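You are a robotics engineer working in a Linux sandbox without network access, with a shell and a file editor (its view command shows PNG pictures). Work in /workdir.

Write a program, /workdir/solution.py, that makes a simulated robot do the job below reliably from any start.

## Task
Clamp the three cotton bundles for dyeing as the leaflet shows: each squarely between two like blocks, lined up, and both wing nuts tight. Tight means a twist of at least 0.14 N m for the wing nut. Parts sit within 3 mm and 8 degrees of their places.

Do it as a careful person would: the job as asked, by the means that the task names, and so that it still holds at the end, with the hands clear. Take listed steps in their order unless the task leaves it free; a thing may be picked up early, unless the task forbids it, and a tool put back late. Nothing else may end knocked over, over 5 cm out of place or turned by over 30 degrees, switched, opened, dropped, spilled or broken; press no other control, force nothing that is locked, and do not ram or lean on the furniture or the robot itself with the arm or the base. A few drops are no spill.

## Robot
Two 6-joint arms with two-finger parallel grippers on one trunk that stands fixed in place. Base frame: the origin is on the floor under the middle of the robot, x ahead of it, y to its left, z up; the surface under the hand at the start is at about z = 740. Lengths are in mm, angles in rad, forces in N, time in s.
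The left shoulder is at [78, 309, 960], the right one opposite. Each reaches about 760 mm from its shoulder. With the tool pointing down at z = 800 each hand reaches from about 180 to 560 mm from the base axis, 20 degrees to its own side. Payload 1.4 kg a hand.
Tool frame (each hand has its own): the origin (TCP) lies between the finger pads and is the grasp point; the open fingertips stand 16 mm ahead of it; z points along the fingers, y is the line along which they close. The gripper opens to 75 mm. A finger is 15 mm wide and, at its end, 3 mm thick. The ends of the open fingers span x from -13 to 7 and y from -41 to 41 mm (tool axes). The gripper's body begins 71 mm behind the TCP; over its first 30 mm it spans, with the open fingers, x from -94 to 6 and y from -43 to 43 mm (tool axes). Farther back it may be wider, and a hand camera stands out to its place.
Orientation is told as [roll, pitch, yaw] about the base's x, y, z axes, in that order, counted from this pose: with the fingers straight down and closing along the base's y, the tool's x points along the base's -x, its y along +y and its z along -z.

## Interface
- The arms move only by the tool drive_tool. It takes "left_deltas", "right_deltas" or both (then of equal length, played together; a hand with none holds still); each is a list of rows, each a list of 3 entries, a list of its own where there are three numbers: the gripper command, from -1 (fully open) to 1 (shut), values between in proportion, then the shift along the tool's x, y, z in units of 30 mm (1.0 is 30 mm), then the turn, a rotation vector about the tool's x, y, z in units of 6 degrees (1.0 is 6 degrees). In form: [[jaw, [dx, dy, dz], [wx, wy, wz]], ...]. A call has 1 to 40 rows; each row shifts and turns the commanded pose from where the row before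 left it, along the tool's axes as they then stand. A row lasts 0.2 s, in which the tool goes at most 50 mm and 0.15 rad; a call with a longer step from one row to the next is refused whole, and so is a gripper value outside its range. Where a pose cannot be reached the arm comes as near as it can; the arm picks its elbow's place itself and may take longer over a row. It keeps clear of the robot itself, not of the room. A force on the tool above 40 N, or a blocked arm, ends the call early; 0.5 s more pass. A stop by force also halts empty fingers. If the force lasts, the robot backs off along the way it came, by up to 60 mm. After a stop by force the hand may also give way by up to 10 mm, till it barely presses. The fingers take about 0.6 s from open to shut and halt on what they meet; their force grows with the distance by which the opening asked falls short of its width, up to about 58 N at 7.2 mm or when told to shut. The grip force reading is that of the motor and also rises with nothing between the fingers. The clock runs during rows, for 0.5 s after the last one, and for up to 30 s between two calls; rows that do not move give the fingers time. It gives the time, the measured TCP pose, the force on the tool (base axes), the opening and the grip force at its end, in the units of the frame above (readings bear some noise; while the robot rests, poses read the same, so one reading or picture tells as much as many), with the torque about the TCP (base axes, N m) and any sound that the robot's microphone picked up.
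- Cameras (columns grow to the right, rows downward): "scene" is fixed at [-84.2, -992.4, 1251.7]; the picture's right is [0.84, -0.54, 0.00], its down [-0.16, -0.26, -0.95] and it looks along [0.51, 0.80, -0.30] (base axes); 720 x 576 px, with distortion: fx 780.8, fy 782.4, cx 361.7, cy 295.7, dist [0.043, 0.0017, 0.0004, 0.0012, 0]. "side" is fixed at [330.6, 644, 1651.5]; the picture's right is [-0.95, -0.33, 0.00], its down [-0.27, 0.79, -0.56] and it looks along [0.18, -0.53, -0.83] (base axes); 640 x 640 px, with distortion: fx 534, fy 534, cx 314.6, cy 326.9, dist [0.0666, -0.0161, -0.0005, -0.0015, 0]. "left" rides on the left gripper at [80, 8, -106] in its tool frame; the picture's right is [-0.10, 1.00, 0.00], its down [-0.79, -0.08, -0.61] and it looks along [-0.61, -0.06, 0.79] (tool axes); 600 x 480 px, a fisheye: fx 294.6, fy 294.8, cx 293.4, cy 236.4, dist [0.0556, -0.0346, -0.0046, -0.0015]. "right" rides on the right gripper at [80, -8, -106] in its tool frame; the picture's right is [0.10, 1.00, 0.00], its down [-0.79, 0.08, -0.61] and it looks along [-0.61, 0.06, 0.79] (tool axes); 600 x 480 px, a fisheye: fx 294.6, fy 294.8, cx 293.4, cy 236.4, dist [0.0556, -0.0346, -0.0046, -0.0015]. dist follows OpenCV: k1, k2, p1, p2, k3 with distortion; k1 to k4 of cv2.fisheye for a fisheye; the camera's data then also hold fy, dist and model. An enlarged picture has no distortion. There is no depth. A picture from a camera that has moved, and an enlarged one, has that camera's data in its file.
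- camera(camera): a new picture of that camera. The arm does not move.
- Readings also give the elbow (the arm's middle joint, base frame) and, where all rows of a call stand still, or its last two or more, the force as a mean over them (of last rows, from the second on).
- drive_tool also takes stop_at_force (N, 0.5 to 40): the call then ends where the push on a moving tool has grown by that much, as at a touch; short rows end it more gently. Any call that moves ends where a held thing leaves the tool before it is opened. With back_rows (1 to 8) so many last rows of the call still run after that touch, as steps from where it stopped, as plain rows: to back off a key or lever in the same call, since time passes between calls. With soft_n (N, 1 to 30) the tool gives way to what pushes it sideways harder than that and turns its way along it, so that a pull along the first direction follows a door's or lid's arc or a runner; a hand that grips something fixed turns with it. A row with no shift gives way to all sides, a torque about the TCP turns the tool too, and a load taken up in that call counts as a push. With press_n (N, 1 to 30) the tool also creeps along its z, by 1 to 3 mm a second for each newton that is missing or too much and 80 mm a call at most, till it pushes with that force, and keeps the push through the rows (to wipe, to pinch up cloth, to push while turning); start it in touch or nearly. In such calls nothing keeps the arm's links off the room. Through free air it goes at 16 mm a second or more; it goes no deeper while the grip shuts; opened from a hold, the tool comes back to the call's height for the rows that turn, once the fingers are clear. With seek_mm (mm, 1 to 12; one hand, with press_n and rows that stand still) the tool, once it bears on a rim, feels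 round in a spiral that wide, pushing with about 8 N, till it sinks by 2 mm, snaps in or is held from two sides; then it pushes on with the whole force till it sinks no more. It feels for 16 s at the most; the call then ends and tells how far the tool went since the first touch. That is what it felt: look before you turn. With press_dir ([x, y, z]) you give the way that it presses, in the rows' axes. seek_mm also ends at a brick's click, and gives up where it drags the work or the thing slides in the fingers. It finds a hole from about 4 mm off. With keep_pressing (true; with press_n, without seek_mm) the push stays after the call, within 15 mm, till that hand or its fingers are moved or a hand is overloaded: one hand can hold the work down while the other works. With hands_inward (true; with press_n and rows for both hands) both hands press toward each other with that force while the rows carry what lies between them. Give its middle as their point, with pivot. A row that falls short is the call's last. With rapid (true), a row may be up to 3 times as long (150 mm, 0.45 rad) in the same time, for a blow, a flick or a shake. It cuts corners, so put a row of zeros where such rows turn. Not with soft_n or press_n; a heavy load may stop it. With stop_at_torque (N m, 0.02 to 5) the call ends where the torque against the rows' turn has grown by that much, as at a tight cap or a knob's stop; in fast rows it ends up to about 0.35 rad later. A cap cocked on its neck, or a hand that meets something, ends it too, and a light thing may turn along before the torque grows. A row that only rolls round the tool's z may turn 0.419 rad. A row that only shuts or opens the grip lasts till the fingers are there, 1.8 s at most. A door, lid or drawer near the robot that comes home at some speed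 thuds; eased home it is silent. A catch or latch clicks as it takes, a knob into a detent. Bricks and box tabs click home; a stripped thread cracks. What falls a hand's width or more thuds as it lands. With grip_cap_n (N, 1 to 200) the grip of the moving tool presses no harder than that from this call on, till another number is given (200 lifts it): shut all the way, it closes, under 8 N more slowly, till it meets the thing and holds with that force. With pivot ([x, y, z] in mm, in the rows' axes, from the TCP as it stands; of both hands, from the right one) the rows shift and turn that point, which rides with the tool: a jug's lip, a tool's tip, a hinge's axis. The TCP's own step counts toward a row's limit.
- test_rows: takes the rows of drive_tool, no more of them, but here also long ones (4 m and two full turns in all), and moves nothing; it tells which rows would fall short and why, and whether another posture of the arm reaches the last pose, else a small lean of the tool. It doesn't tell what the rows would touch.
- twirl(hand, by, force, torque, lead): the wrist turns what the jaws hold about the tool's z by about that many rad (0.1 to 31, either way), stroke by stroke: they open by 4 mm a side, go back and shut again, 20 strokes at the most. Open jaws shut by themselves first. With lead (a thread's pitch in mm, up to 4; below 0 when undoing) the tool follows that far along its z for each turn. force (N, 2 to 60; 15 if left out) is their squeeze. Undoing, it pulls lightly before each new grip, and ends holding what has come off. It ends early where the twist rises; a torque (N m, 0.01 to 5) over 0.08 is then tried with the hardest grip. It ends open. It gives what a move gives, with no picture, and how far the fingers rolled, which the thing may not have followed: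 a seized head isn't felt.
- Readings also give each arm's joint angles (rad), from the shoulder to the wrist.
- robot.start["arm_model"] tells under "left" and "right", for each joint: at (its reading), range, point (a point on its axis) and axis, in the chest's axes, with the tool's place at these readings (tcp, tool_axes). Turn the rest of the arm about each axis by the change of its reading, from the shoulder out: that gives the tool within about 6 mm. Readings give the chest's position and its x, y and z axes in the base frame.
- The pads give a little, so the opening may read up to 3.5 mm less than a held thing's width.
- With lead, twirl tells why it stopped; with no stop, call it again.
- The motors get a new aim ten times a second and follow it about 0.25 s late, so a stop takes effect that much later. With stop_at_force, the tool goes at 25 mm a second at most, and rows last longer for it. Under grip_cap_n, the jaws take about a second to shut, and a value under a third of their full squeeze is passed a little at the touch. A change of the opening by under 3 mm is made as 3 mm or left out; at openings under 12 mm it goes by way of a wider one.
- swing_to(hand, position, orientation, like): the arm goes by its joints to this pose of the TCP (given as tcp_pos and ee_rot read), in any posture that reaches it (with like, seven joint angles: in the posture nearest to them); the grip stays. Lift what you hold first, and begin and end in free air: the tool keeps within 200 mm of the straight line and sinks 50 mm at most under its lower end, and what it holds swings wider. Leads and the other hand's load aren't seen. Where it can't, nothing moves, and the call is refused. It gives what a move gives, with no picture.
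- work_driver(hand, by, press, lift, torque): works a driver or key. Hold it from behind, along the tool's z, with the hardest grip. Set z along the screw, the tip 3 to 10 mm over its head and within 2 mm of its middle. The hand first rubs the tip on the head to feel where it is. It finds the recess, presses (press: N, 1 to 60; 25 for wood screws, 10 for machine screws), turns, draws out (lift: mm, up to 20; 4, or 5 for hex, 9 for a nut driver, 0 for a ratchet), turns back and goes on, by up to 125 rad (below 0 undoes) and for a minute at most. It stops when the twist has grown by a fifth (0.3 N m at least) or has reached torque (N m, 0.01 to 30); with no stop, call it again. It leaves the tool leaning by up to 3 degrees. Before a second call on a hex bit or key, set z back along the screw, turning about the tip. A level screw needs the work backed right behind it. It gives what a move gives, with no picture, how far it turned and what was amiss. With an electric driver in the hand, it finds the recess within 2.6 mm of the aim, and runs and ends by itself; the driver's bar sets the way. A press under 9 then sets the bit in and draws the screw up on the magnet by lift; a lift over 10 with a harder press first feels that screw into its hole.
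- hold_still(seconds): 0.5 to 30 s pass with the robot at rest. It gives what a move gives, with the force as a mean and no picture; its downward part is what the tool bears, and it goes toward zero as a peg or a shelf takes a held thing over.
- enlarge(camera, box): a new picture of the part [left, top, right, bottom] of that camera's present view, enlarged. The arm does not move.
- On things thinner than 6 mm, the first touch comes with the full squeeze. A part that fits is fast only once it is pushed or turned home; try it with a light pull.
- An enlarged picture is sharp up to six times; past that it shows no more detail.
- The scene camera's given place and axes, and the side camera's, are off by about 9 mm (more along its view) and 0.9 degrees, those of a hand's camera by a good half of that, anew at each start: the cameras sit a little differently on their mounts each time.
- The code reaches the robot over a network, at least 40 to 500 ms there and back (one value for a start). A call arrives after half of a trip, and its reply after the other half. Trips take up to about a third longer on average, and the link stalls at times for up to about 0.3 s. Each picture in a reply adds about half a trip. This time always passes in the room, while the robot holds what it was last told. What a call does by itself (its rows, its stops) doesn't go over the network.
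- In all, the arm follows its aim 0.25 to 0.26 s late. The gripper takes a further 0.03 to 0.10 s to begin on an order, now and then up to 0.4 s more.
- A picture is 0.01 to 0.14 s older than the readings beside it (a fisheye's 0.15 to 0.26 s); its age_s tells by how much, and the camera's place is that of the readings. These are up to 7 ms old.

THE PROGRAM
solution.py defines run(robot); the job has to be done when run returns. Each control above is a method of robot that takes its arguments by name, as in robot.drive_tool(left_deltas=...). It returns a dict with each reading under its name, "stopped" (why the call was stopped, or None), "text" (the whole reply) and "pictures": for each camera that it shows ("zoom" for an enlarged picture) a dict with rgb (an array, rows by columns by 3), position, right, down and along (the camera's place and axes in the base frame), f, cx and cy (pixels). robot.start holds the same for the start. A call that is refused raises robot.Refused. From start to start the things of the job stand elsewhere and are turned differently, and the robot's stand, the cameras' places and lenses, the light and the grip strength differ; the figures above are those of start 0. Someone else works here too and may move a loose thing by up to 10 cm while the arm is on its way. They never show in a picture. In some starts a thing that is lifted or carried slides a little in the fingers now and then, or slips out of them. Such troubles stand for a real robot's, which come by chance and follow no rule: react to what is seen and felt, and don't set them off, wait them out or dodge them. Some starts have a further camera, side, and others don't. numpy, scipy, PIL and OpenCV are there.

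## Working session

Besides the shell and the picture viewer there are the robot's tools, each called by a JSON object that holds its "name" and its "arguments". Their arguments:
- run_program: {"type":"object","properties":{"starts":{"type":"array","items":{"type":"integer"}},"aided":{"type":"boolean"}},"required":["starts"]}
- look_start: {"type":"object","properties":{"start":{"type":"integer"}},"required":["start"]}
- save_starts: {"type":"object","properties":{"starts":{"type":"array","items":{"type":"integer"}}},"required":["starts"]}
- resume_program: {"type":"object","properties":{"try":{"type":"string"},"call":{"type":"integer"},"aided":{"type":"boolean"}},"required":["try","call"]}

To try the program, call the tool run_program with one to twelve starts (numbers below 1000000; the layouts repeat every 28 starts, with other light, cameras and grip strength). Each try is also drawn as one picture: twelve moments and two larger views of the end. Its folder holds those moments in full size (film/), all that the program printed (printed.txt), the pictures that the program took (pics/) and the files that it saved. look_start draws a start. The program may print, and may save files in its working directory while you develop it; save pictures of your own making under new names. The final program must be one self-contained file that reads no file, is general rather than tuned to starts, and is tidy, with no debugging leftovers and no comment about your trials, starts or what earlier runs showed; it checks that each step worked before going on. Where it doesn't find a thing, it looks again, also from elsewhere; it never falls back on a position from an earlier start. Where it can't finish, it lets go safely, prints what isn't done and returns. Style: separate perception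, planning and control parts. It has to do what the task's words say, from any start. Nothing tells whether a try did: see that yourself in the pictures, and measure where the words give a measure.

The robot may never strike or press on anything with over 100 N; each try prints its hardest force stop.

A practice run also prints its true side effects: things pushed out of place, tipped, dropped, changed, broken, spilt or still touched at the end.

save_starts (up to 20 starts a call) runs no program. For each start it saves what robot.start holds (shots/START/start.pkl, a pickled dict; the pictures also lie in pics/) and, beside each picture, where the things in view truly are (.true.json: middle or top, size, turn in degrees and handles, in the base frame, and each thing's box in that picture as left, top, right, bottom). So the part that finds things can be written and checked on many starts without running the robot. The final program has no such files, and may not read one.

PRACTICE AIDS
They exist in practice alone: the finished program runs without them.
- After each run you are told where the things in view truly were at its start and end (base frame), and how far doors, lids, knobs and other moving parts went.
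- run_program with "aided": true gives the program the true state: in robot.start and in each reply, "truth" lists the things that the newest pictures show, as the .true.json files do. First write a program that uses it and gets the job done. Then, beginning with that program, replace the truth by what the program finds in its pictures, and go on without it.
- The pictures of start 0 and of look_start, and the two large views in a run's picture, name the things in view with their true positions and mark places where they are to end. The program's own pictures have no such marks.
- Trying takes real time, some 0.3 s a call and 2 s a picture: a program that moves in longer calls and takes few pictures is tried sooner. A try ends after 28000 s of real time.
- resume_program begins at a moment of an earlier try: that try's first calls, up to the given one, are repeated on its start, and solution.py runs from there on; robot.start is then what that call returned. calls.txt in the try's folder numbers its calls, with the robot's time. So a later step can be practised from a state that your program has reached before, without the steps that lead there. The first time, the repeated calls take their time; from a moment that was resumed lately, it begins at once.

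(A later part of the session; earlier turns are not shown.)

View /workdir/m_side.png

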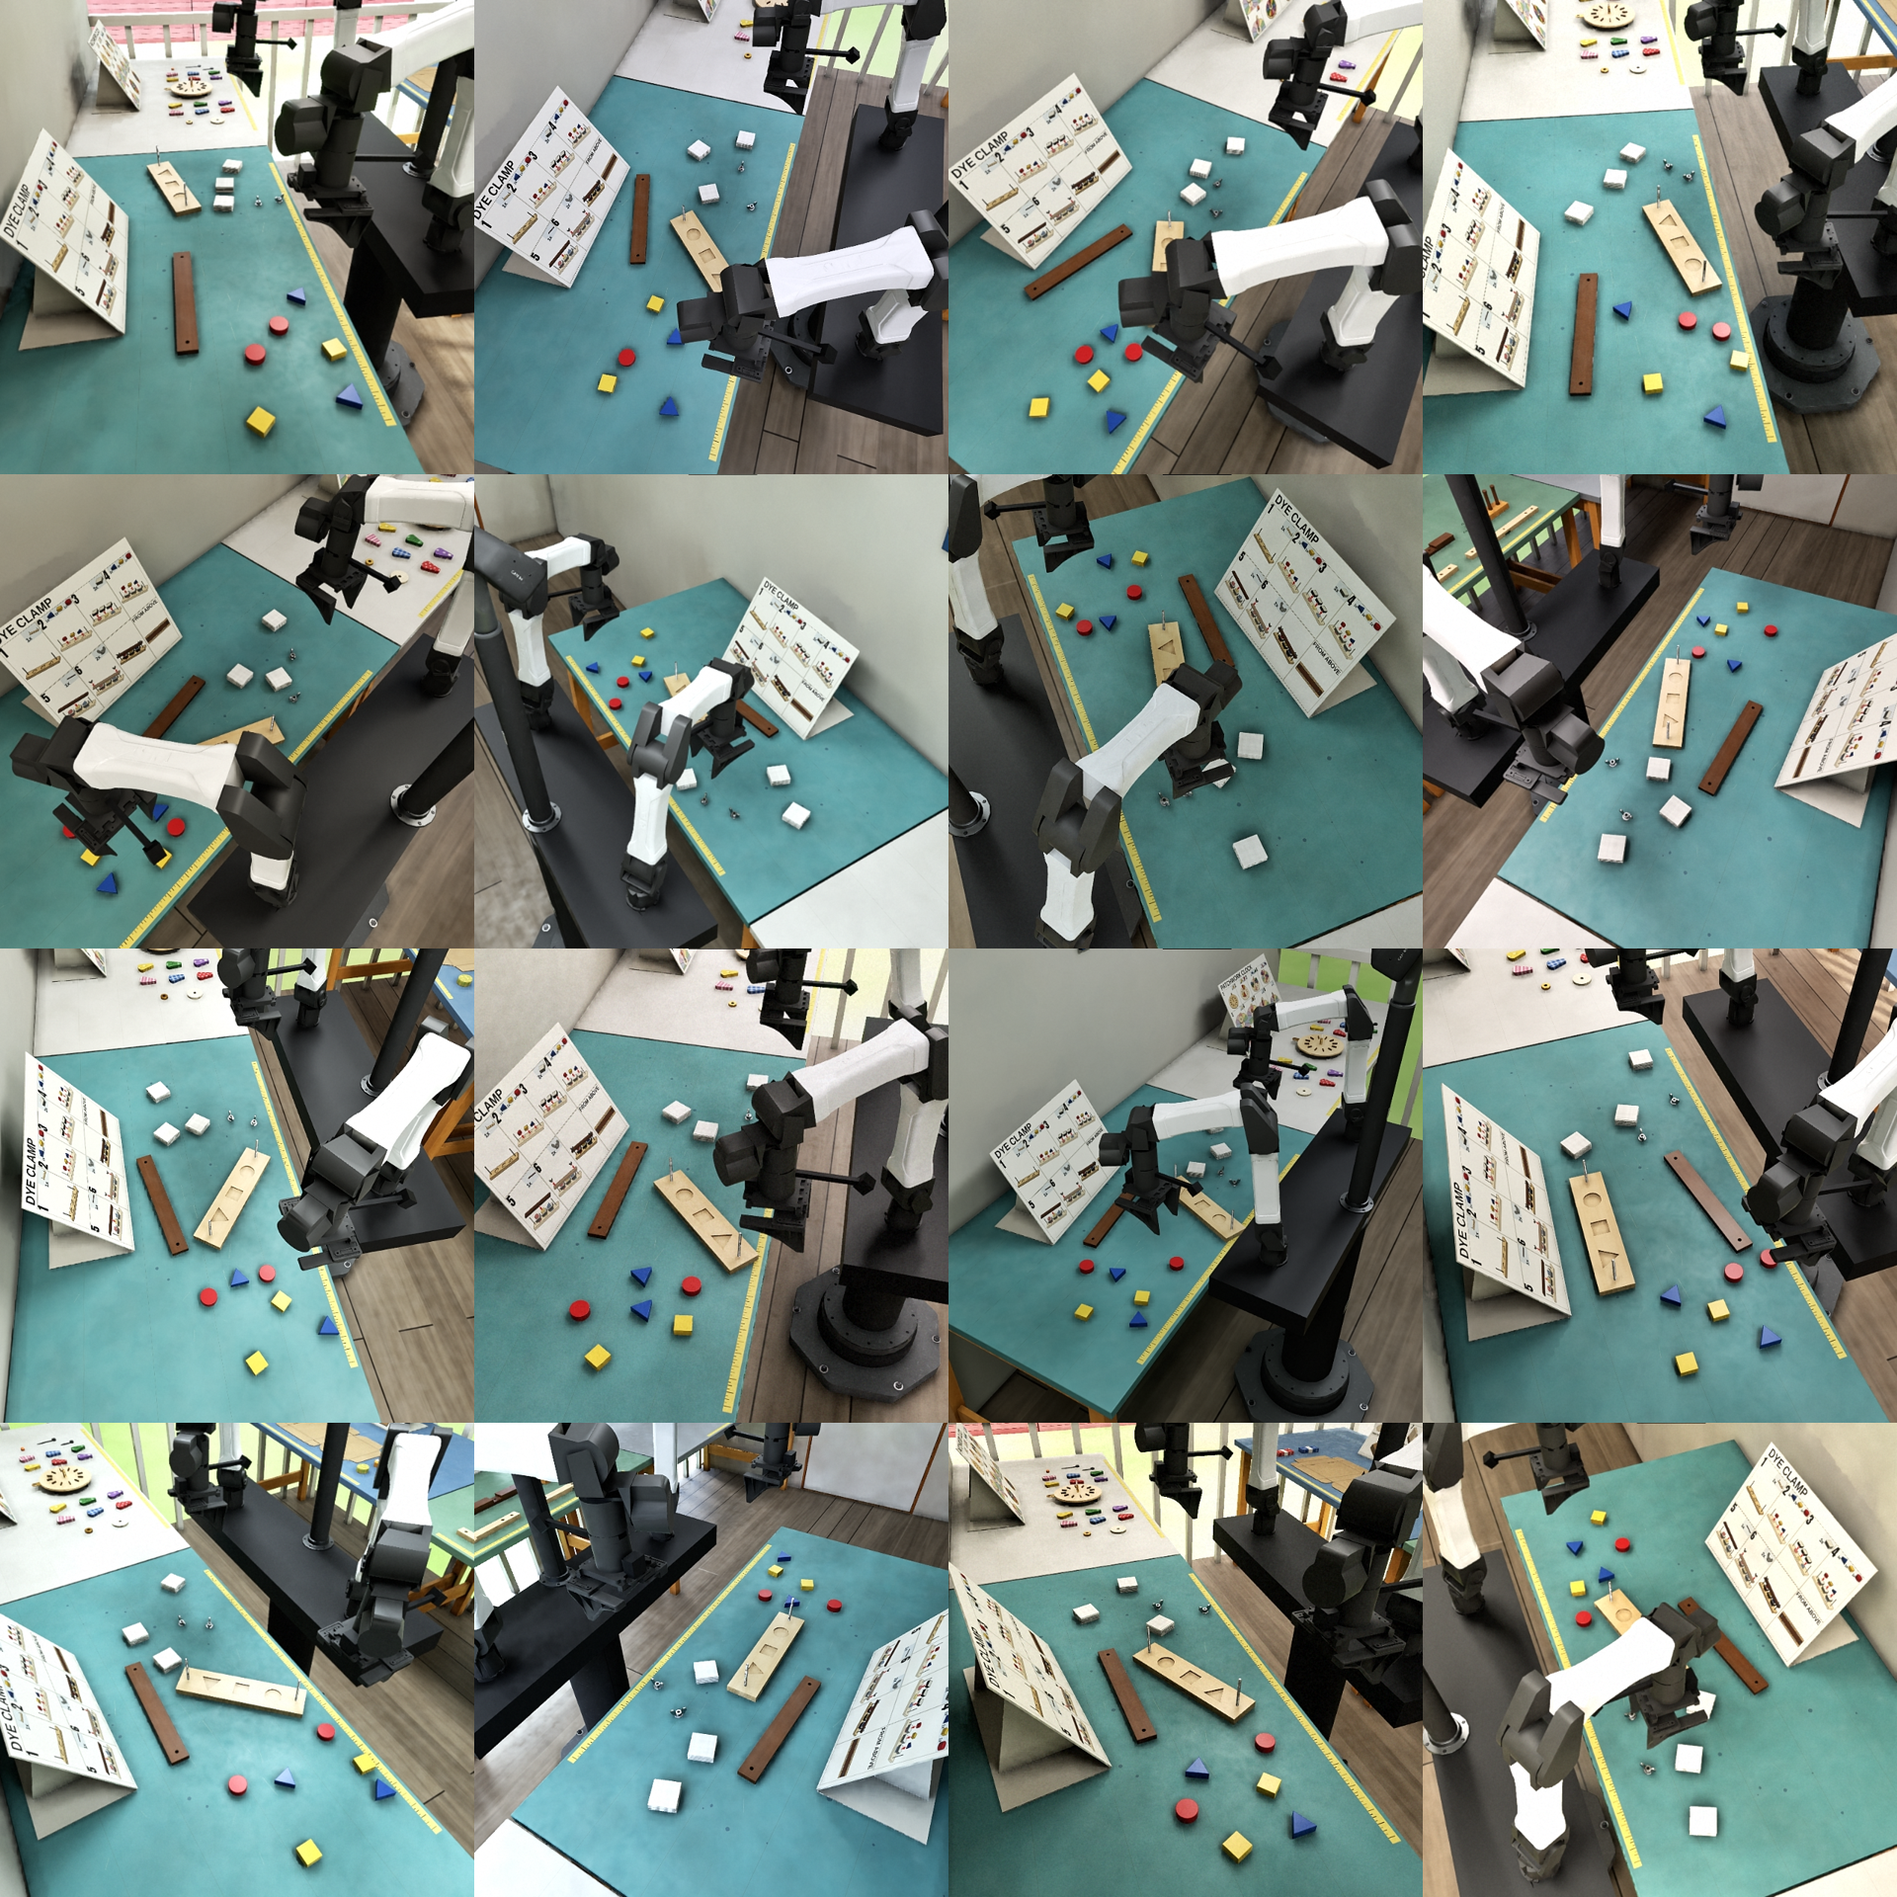

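View /workdir/m_scene.png

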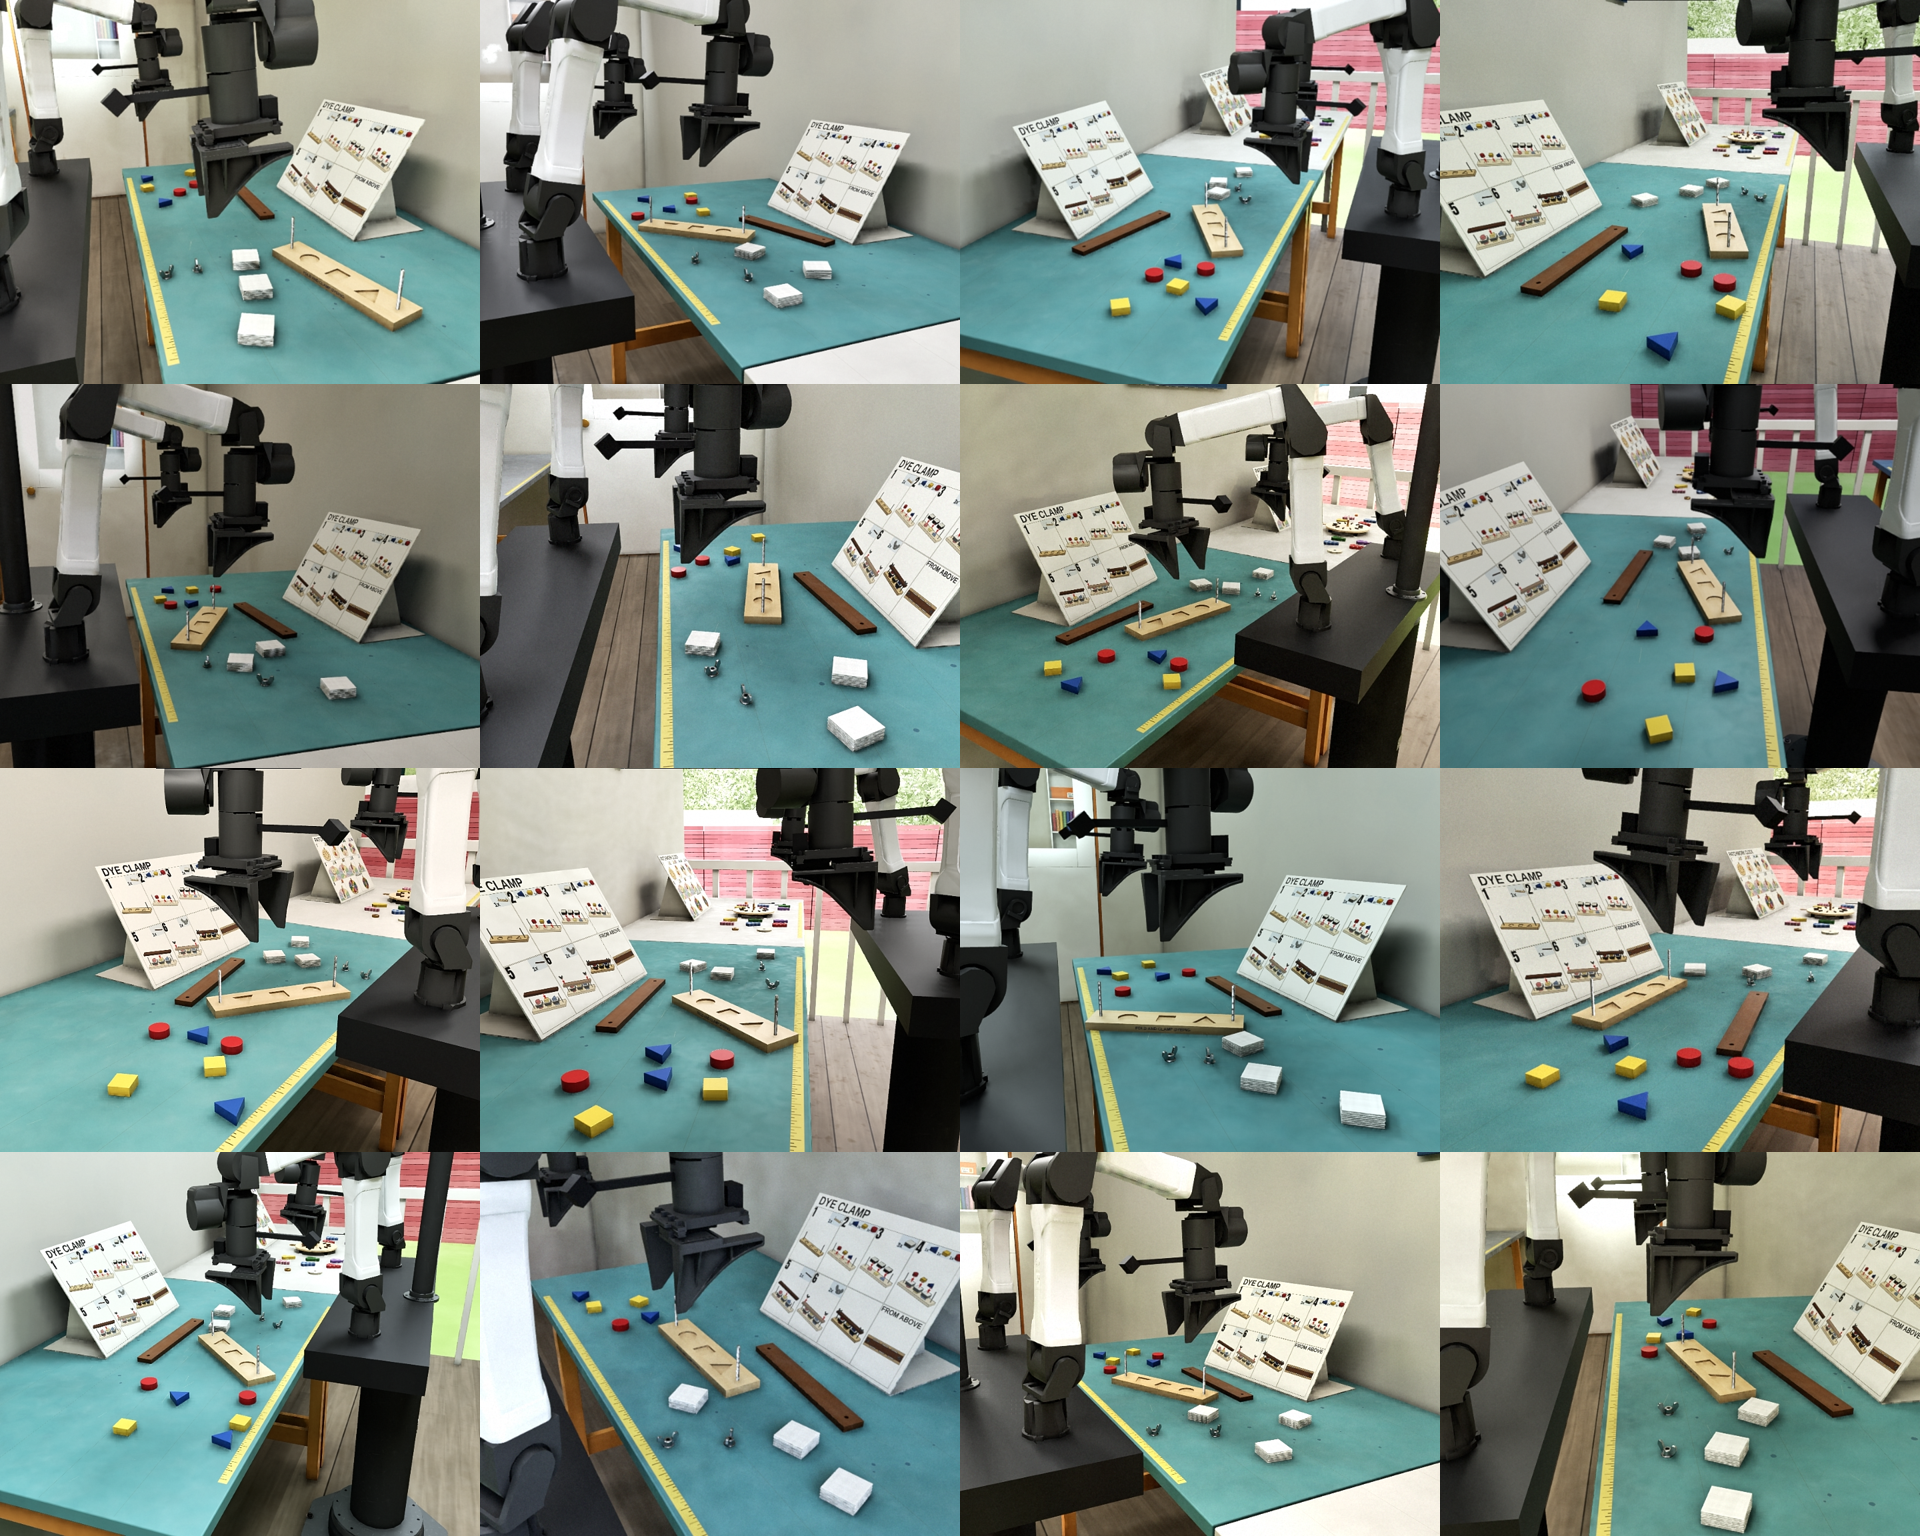

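```bash
cd /workdir; cat > solution.py <<'E'
from PIL import Image
def run(robot):
    boxes = {'leaf1':('scene',[410,180,510,290]),'leaf2':('scene',[480,200,580,310]),'leaf3':('side',[0,140,250,420]),
             'leaf4':('side',[40,290,170,420]),'leaf5':('side',[130,220,250,340]),'leaf6':('side',[50,180,170,300]),
             'base':('side',[255,295,395,435]),'nut':('scene',[280,440,400,520]),'nut2':('side',[360,230,460,330]),'bar':('side',[230,190,340,300]),
             'base2':('scene',[260,310,400,420]), 'blocks':('side',[160,450,350,590])}
    for k,(c,b) in boxes.items():
        r=robot.enlarge(camera=c,box=b)
        p=r['pictures']['zoom']
        print(k,{a:(v.shape if a=='rgb' else v) for a,v in p.items()}, r['time'] if 'time' in r else None, list(r))
        Image.fromarray(p['rgb']).save(k+'.png')
    print(r['text'])
    print([m for m in dir(robot) if not m.startswith('_')])
E
```

```text
(no output)
```

{"name": "run_program", "arguments": {"starts": [0], "aided": true}}

```text
start 0: the program ran to its end; ended at 6 s after 12 calls; force stops 0; side effects: none; picture: runs/003_start0/film.png
truly, at the start (base frame, mm): dye clamp base middle [471.0, 164.0, 784.0], turned 112.0 degrees; round resist block middle [446.0, 381.0, 748.0], turned -107.0 degrees; round resist block middle [591.0, 423.0, 748.0], turned -81.0 degrees; folded cotton bundle middle [555.0, -46.0, 750.0], turned -11.0 degrees; square resist block middle [373.0, 444.0, 748.0], turned -38.0 degrees; square resist block middle [584.0, 513.0, 748.0], turned -95.0 degrees; folded cotton bundle middle [499.0, -128.0, 750.0], turned -88.0 degrees; triangle resist block middle [433.0, 502.0, 748.0], turned -84.0 degrees; triangle resist block middle [624.0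, 249.0, 748.0], turned -71.0 degrees; folded cotton bundle middle [565.0, -320.0, 750.0], turned -94.0 degrees; clamp bar middle [661.0, -140.0, 746.0], turned 95.0 degrees; wing nut middle [393.0, -43.0, 750.0], turned 12.0 degrees; wing nut middle [355.0, -219.0, 750.0], turned -27.0 degrees
truly, at the end (base frame, mm): dye clamp base middle [471.0, 164.0, 784.0], turned 112.0 degrees; round resist block middle [446.0, 381.0, 748.0], turned -107.0 degrees; round resist block middle [591.0, 423.0, 748.0], turned -81.0 degrees; folded cotton bundle middle [555.0, -46.0, 750.0], turned -11.0 degrees; square resist block middle [373.0, 444.0, 748.0], turned -38.0 degrees; square resist block middle [584.0, 513.0, 748.0], turned -95.0 degrees; folded cotton bundle middle [499.0, -128.0, 750.0], turned -88.0 degrees; triangle resist block middle [433.0, 502.0, 748.0], turned -84.0 degrees; triangle resist block middle [624.0, 249.0, 748.0], turned -71.0 degrees; folded cotton bundle middle [565.0, -320.0, 750.0], turned -94.0 degrees; clamp bar middle [661.0, -140.0, 746.0], turned 95.0 degrees; wing nut middle [393.0, -43.0, 750.0], turned 12.0 degrees; wing nut middle [355.0, -219.0, 750.0], turned -27.0 degrees
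455, -0.3257,  0.    ]), 'down': array([-0.2706,  0.7855, -0.5566]), 'along': array([ 0.1813, -0.5262, -0.8308]), 'f': 2872.2, 'cx': 1404.1, 'cy': 781.7, 'age_s': 0.046, 'rgb': (640, 640, 3)} None ['stopped', 'text', '5.38 times; it has an f, cx and cy of its own', 'truth', 'pictures']
base {'position': array([ 330.6,  644. , 1651.5]), 'right': array([-0.9455, -0.3257,  0.    ]), 'down': array([-0.2706,  0.7855, -0.5566]), 'along': array([ 0.1813, -0.5262, -0.8308]), 'f': 2444.3, 'cx': 272.4, 'cy': 146.1, 'age_s': 0.047, 'rgb': (640, 640, 3)} None ['stopped', 'text', '4.58 times; it has an f, cx and cy of its own', 'truth', 'pictures']
nut {'position': array([ -84.2, -992.4, 1251.7]), 'right': array([ 0.8438, -0.5367,  0.    ]), 'down': array([-0.1637, -0.2573, -0.9524]), 'along': array([ 0.5111,  0.8036, -0.305 ]), 'f': 4693.3, 'cx': 490.4, 'cy': -813.0, 'age_s': 0.038, 'rgb': (579, 720, 3)} None ['stopped', 'text', '6.01 times; it has an f, cx and cy of its own', 'truth', 'pictures']
nut2 {'position': array([ 330.6,  644. , 1651.5]), 'right': array([-0.9455, -0.3257,  0.    ]), 'down': array([-0.2706,  0.7855, -0.5566]), 'along': array([ 0.1813, -0.5262, -0.8308]), 'f': 3425.9, 'cx': -290.3, 'cy': 619.8, 'age_s': 0.049, 'rgb': (640, 640, 3)} None ['stopped', 'text', '6.42 times; it has an f, cx and cy of its own', 'truth', 'pictures']
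bar {'position': array([ 330.6,  644. , 1651.5]), 'right': array([-0.9455, -0.3257,  0.    ]), 'down': array([-0.2706,  0.7855, -0.5566]), 'along': array([ 0.1813, -0.5262, -0.8308]), 'f': 3113.4, 'cx': 491.8, 'cy': 795.5, 'age_s': 0.037, 'rgb': (640, 640, 3)} None ['stopped', 'text', '5.83 times; it has an f, cx and cy of its own', 'truth', 'pictures']
base2 {'position': array([ -84.2, -992.4, 1251.7]), 'right': array([ 0.8438, -0.5367,  0.    ]), 'down': array([-0.1637, -0.2573, -0.9524]), 'along': array([ 0.5111,  0.8036, -0.305 ]), 'f': 4018.5, 'cx': 523.0, 'cy': -66.4, 'age_s': 0.051, 'rgb': (579, 720, 3)} None ['stopped', 'text', '5.15 times; it has an f, cx and cy of its own', 'truth', 'pictures']
blocks {'position': array([ 330.6,  644. , 1651.5]), 'right': array([-0.9455, -0.3257,  0.    ]), 'down': array([-0.2706,  0.7855, -0.5566]), 'along': array([ 0.1813, -0.5262, -0.8308]), 'f': 1813.4, 'cx': 519.9, 'cy': -327.9, 'age_s': 0.029, 'rgb': (640, 640, 3)} None ['stopped', 'text', '3.40 times; it has an f, cx and cy of its own', 'truth', 'pictures']
3.40 times; it has an f, cx and cy of its own
['Refused', 'start']
```

```bash
cd /workdir; ls runs/003_start0 runs/003_start0/*/ ; cat runs/003_start0/calls.txt; cd runs/003_start0; python3 -c "
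from PIL import Image
import glob
fs=['leaf1','leaf2','leaf4','leaf5','leaf6','base','nut','nut2','bar']
W=Image.new('RGB',(3*660,3*640))
for i,f in enumerate(fs):
    g=glob.glob('**/'+f+'.png',recursive=True)[0]
    W.paste(Image.open(g),((i%3)*660,(i//3)*640))
W.save('/workdir/m.png')"
```

```text
runs/003_start0:
bar.png
base.png
base2.png
blocks.png
calls.txt
film
film.png
leaf1.png
leaf2.png
leaf3.png
leaf4.png
leaf5.png
leaf6.png
nut.png
nut2.png
pics
printed.txt
solution.py

runs/003_start0/film/:
00_0s.png
01_0s.png
02_0s.png
03_5s.png
04_5s.png
05_5s.png
06_5s.png
07_5s.png
08_5s.png
09_6s.png
10_6s.png
11_6s.png

runs/003_start0/pics/:
000_left.json
000_left.png
000_right.json
000_right.png
000_scene.json
000_scene.png
000_side.json
000_side.png
001_zoom.json
001_zoom.png
002_zoom.json
002_zoom.png
003_zoom.json
003_zoom.png
004_zoom.json
004_zoom.png
005_zoom.json
005_zoom.png
006_zoom.json
006_zoom.png
007_zoom.json
007_zoom.png
008_zoom.json
008_zoom.png
009_zoom.json
009_zoom.png
010_zoom.json
010_zoom.png
011_zoom.json
011_zoom.png
013_zoom.json
013_zoom.png
1 0.1 s enlarge
2 0.7 s enlarge
3 1.2 s enlarge
4 1.8 s enlarge
5 2.3 s enlarge
6 2.8 s enlarge
7 3.3 s enlarge
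8 3.9 s enlarge
9 4.4 s enlarge
10 4.9 s enlarge
11 5.5 s enlarge
12 6.0 s enlarge
```

View /workdir/m.png

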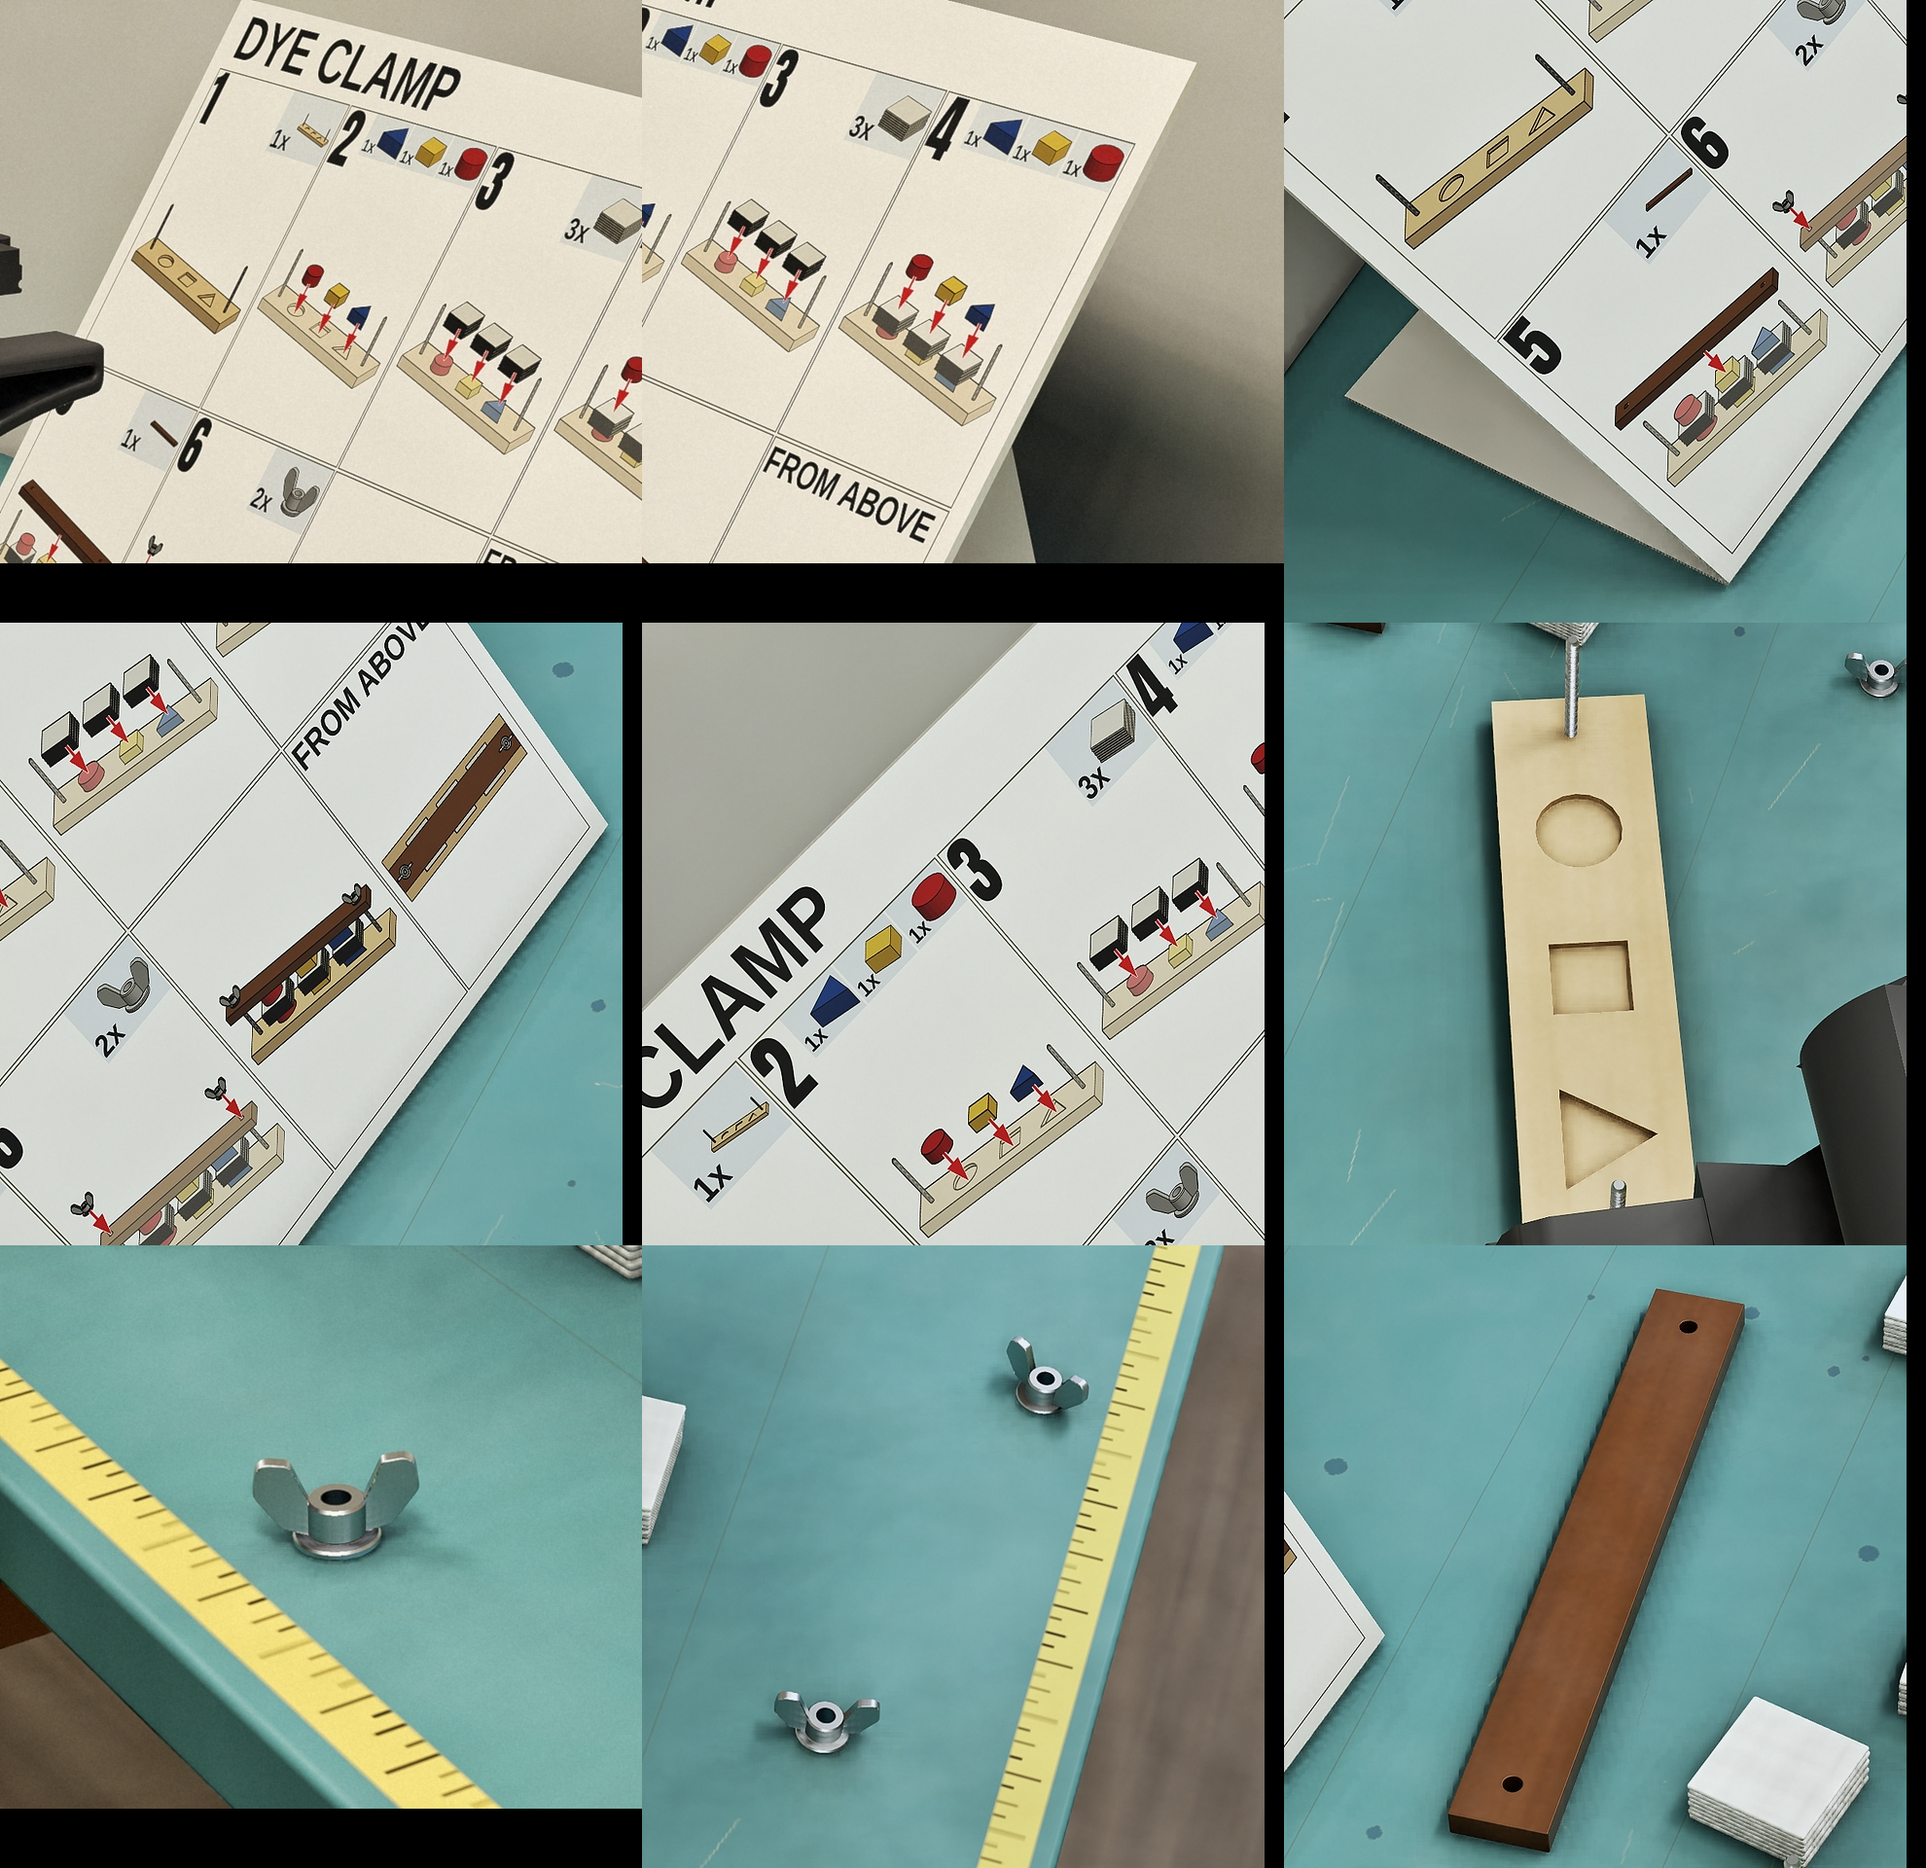

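View /workdir/runs/003_start0/film.png

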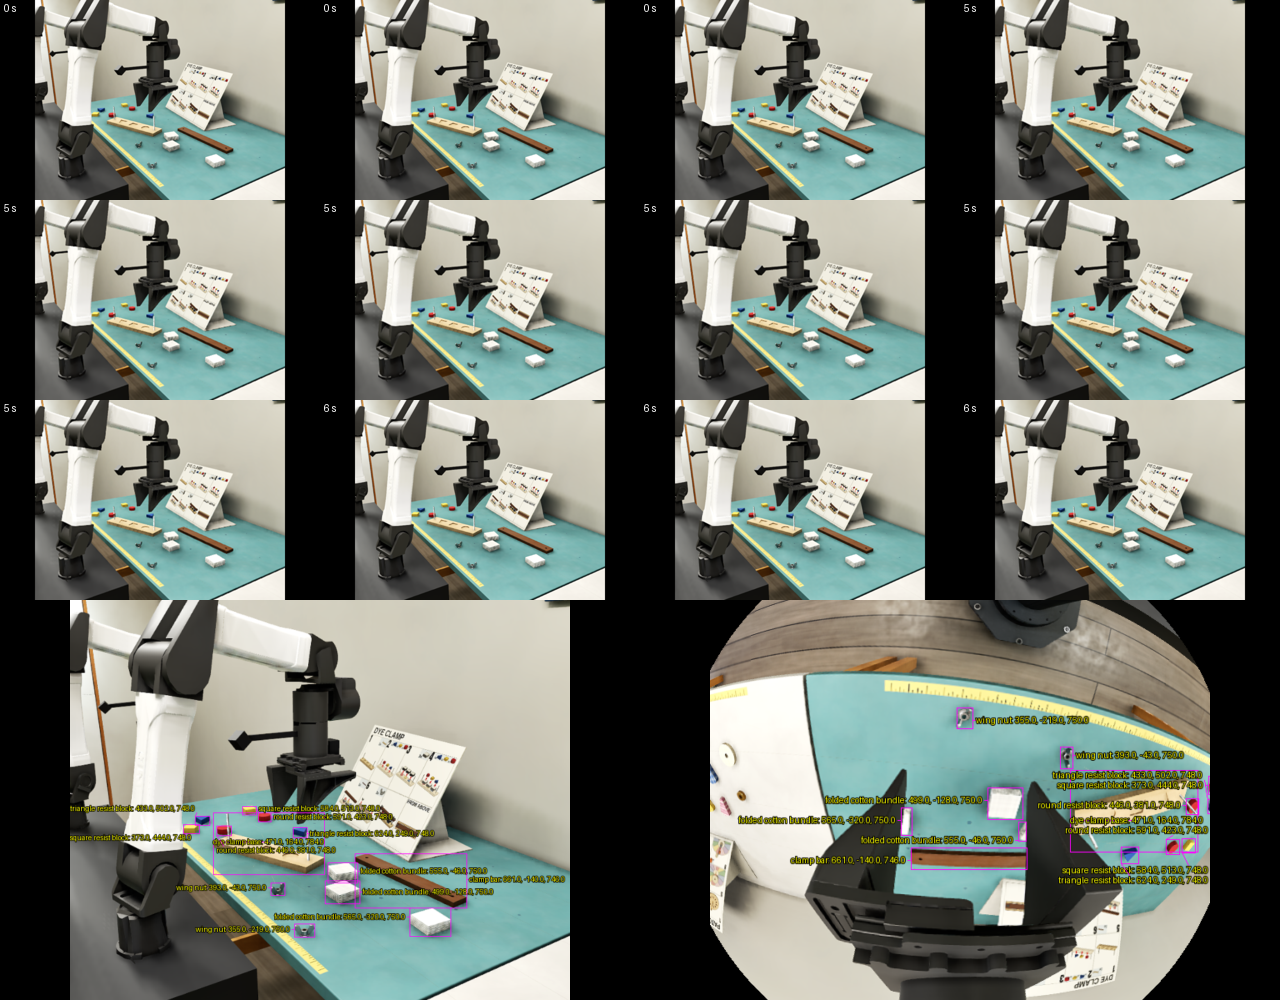

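```bash
cd /workdir; head -c 3000 runs/003_start0/printed.txt; python3 -c "
from PIL import Image
W=Image.new('RGB',(3*600,3*480))
for i,(s,c) in enumerate([(1,'left'),(1,'right'),(4,'left'),(5,'right'),(8,'right'),(11,'left'),(12,'right'),(23,'right'),(26,'left')]):
    W.paste(Image.open(f'shots/{s}/pics/000_{c}.png'),((i%3)*600,(i//3)*480))
W.save('m.png')"
```

```text
leaf1 {'position': array([ -84.2, -992.4, 1251.7]), 'right': array([ 0.8438, -0.5367,  0.    ]), 'down': array([-0.1637, -0.2573, -0.9524]), 'along': array([ 0.5111,  0.8036, -0.305 ]), 'f': 4118.6, 'cx': -157.4, 'cy': 608.4, 'age_s': 0.031, 'rgb': (579, 720, 3)} None ['stopped', 'text', '5.27 times; it has an f, cx and cy of its own', 'truth', 'pictures']
leaf2 {'position': array([ -84.2, -992.4, 1251.7]), 'right': array([ 0.8438, -0.5367,  0.    ]), 'down': array([-0.1637, -0.2573, -0.9524]), 'along': array([ 0.5111,  0.8036, -0.305 ]), 'f': 4124.8, 'cx': -526.0, 'cy': 503.4, 'age_s': 0.028, 'rgb': (579, 720, 3)} None ['stopped', 'text', '5.28 times; it has an f, cx and cy of its own', 'truth', 'pictures']
leaf3 {'position': array([ 330.6,  644. , 1651.5]), 'right': array([-0.9455, -0.3257,  0.    ]), 'down': array([-0.2706,  0.7855, -0.5566]), 'along': array([ 0.1813, -0.5262, -0.8308]), 'f': 1229.2, 'cx': 737.7, 'cy': 426.1, 'age_s': 0.03, 'rgb': (640, 640, 3)} None ['stopped', 'text', '2.30 times; it has an f, cx and cy of its own', 'truth', 'pictures']
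leaf4 {'position': array([ 330.6,  644. , 1651.5]), 'right': array([-0.9455, -0.3257,  0.    ]), 'down': array([-0.2706,  0.7855, -0.5566]), 'along': array([ 0.1813, -0.5262, -0.8308]), 'f': 2645.9, 'cx': 1343.7, 'cy': 181.7, 'age_s': 0.038, 'rgb': (640, 640, 3)} None ['stopped', 'text', '4.95 times; it has an f, cx and cy of its own', 'truth', 'pictures']
leaf5 {'position': array([ 330.6,  644. , 1651.5]), 'right': array([-0.9455, -0.3257,  0.    ]), 'down': array([-0.2706,  0.7855, -0.5566]), 'along': array([ 0.1813, -0.5262, -0.8308]), 'f': 2858.8, 'cx': 981.6, 'cy': 570.0, 'age_s': 0.045, 'rgb': (640, 640, 3)} None ['stopped', 'text', '5.35 times; it has an f, cx and cy of its own', 'truth', 'pictures']
leaf6 {'position': array([ 330.6,  644. , 1651.5]), 'right': array([-0.9455, -0.3257,  0.    ]), 'down': array([-0.2706,  0.7855, -0.5566]), 'along': array([ 0.1813, -0.5262, -0.8308]), 'f': 2872.2, 'cx': 1404.1, 'cy': 781.7, 'age_s': 0.046, 'rgb': (640, 640, 3)} None ['stopped', 'text', '5.38 times; it has an f, cx and cy of its own', 'truth', 'pictures']
base {'position': array([ 330.6,  644. , 1651.5]), 'right': array([-0.9455, -0.3257,  0.    ]), 'down': array([-0.2706,  0.7855, -0.5566]), 'along': array([ 0.1813, -0.5262, -0.8308]), 'f': 2444.3, 'cx': 272.4, 'cy': 146.1, 'age_s': 0.047, 'rgb': (640, 640, 3)} None ['stopped', 'text', '4.58 times; it has an f, cx and cy of its own', 'truth', 'pictures']
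nut {'position': array([ -84.2, -992.4, 1251.7]), 'right': array([ 0.8438, -0.5367,  0.    ]), 'down': array([-0.1637, -0.2573, -0.9524]), 'along': array([ 0.5111,  0.8036, -0.305 ]), 'f': 4693.3, 'cx': 490.4, 'cy': -813.0, 'age_s': 0.038, 'rgb': (579, 720, 3)} None ['stopped', 'text', '6.01 times; it has an f, cx and cy of its own', 'truth', 'pictures']
nut2 {'position': array([ 330.6,  644. , 1651.5]), 'right': array([-0.9455, -0.3257,  0.    ]), 'down': array([-0.2706,  0.7855, -0.556
```

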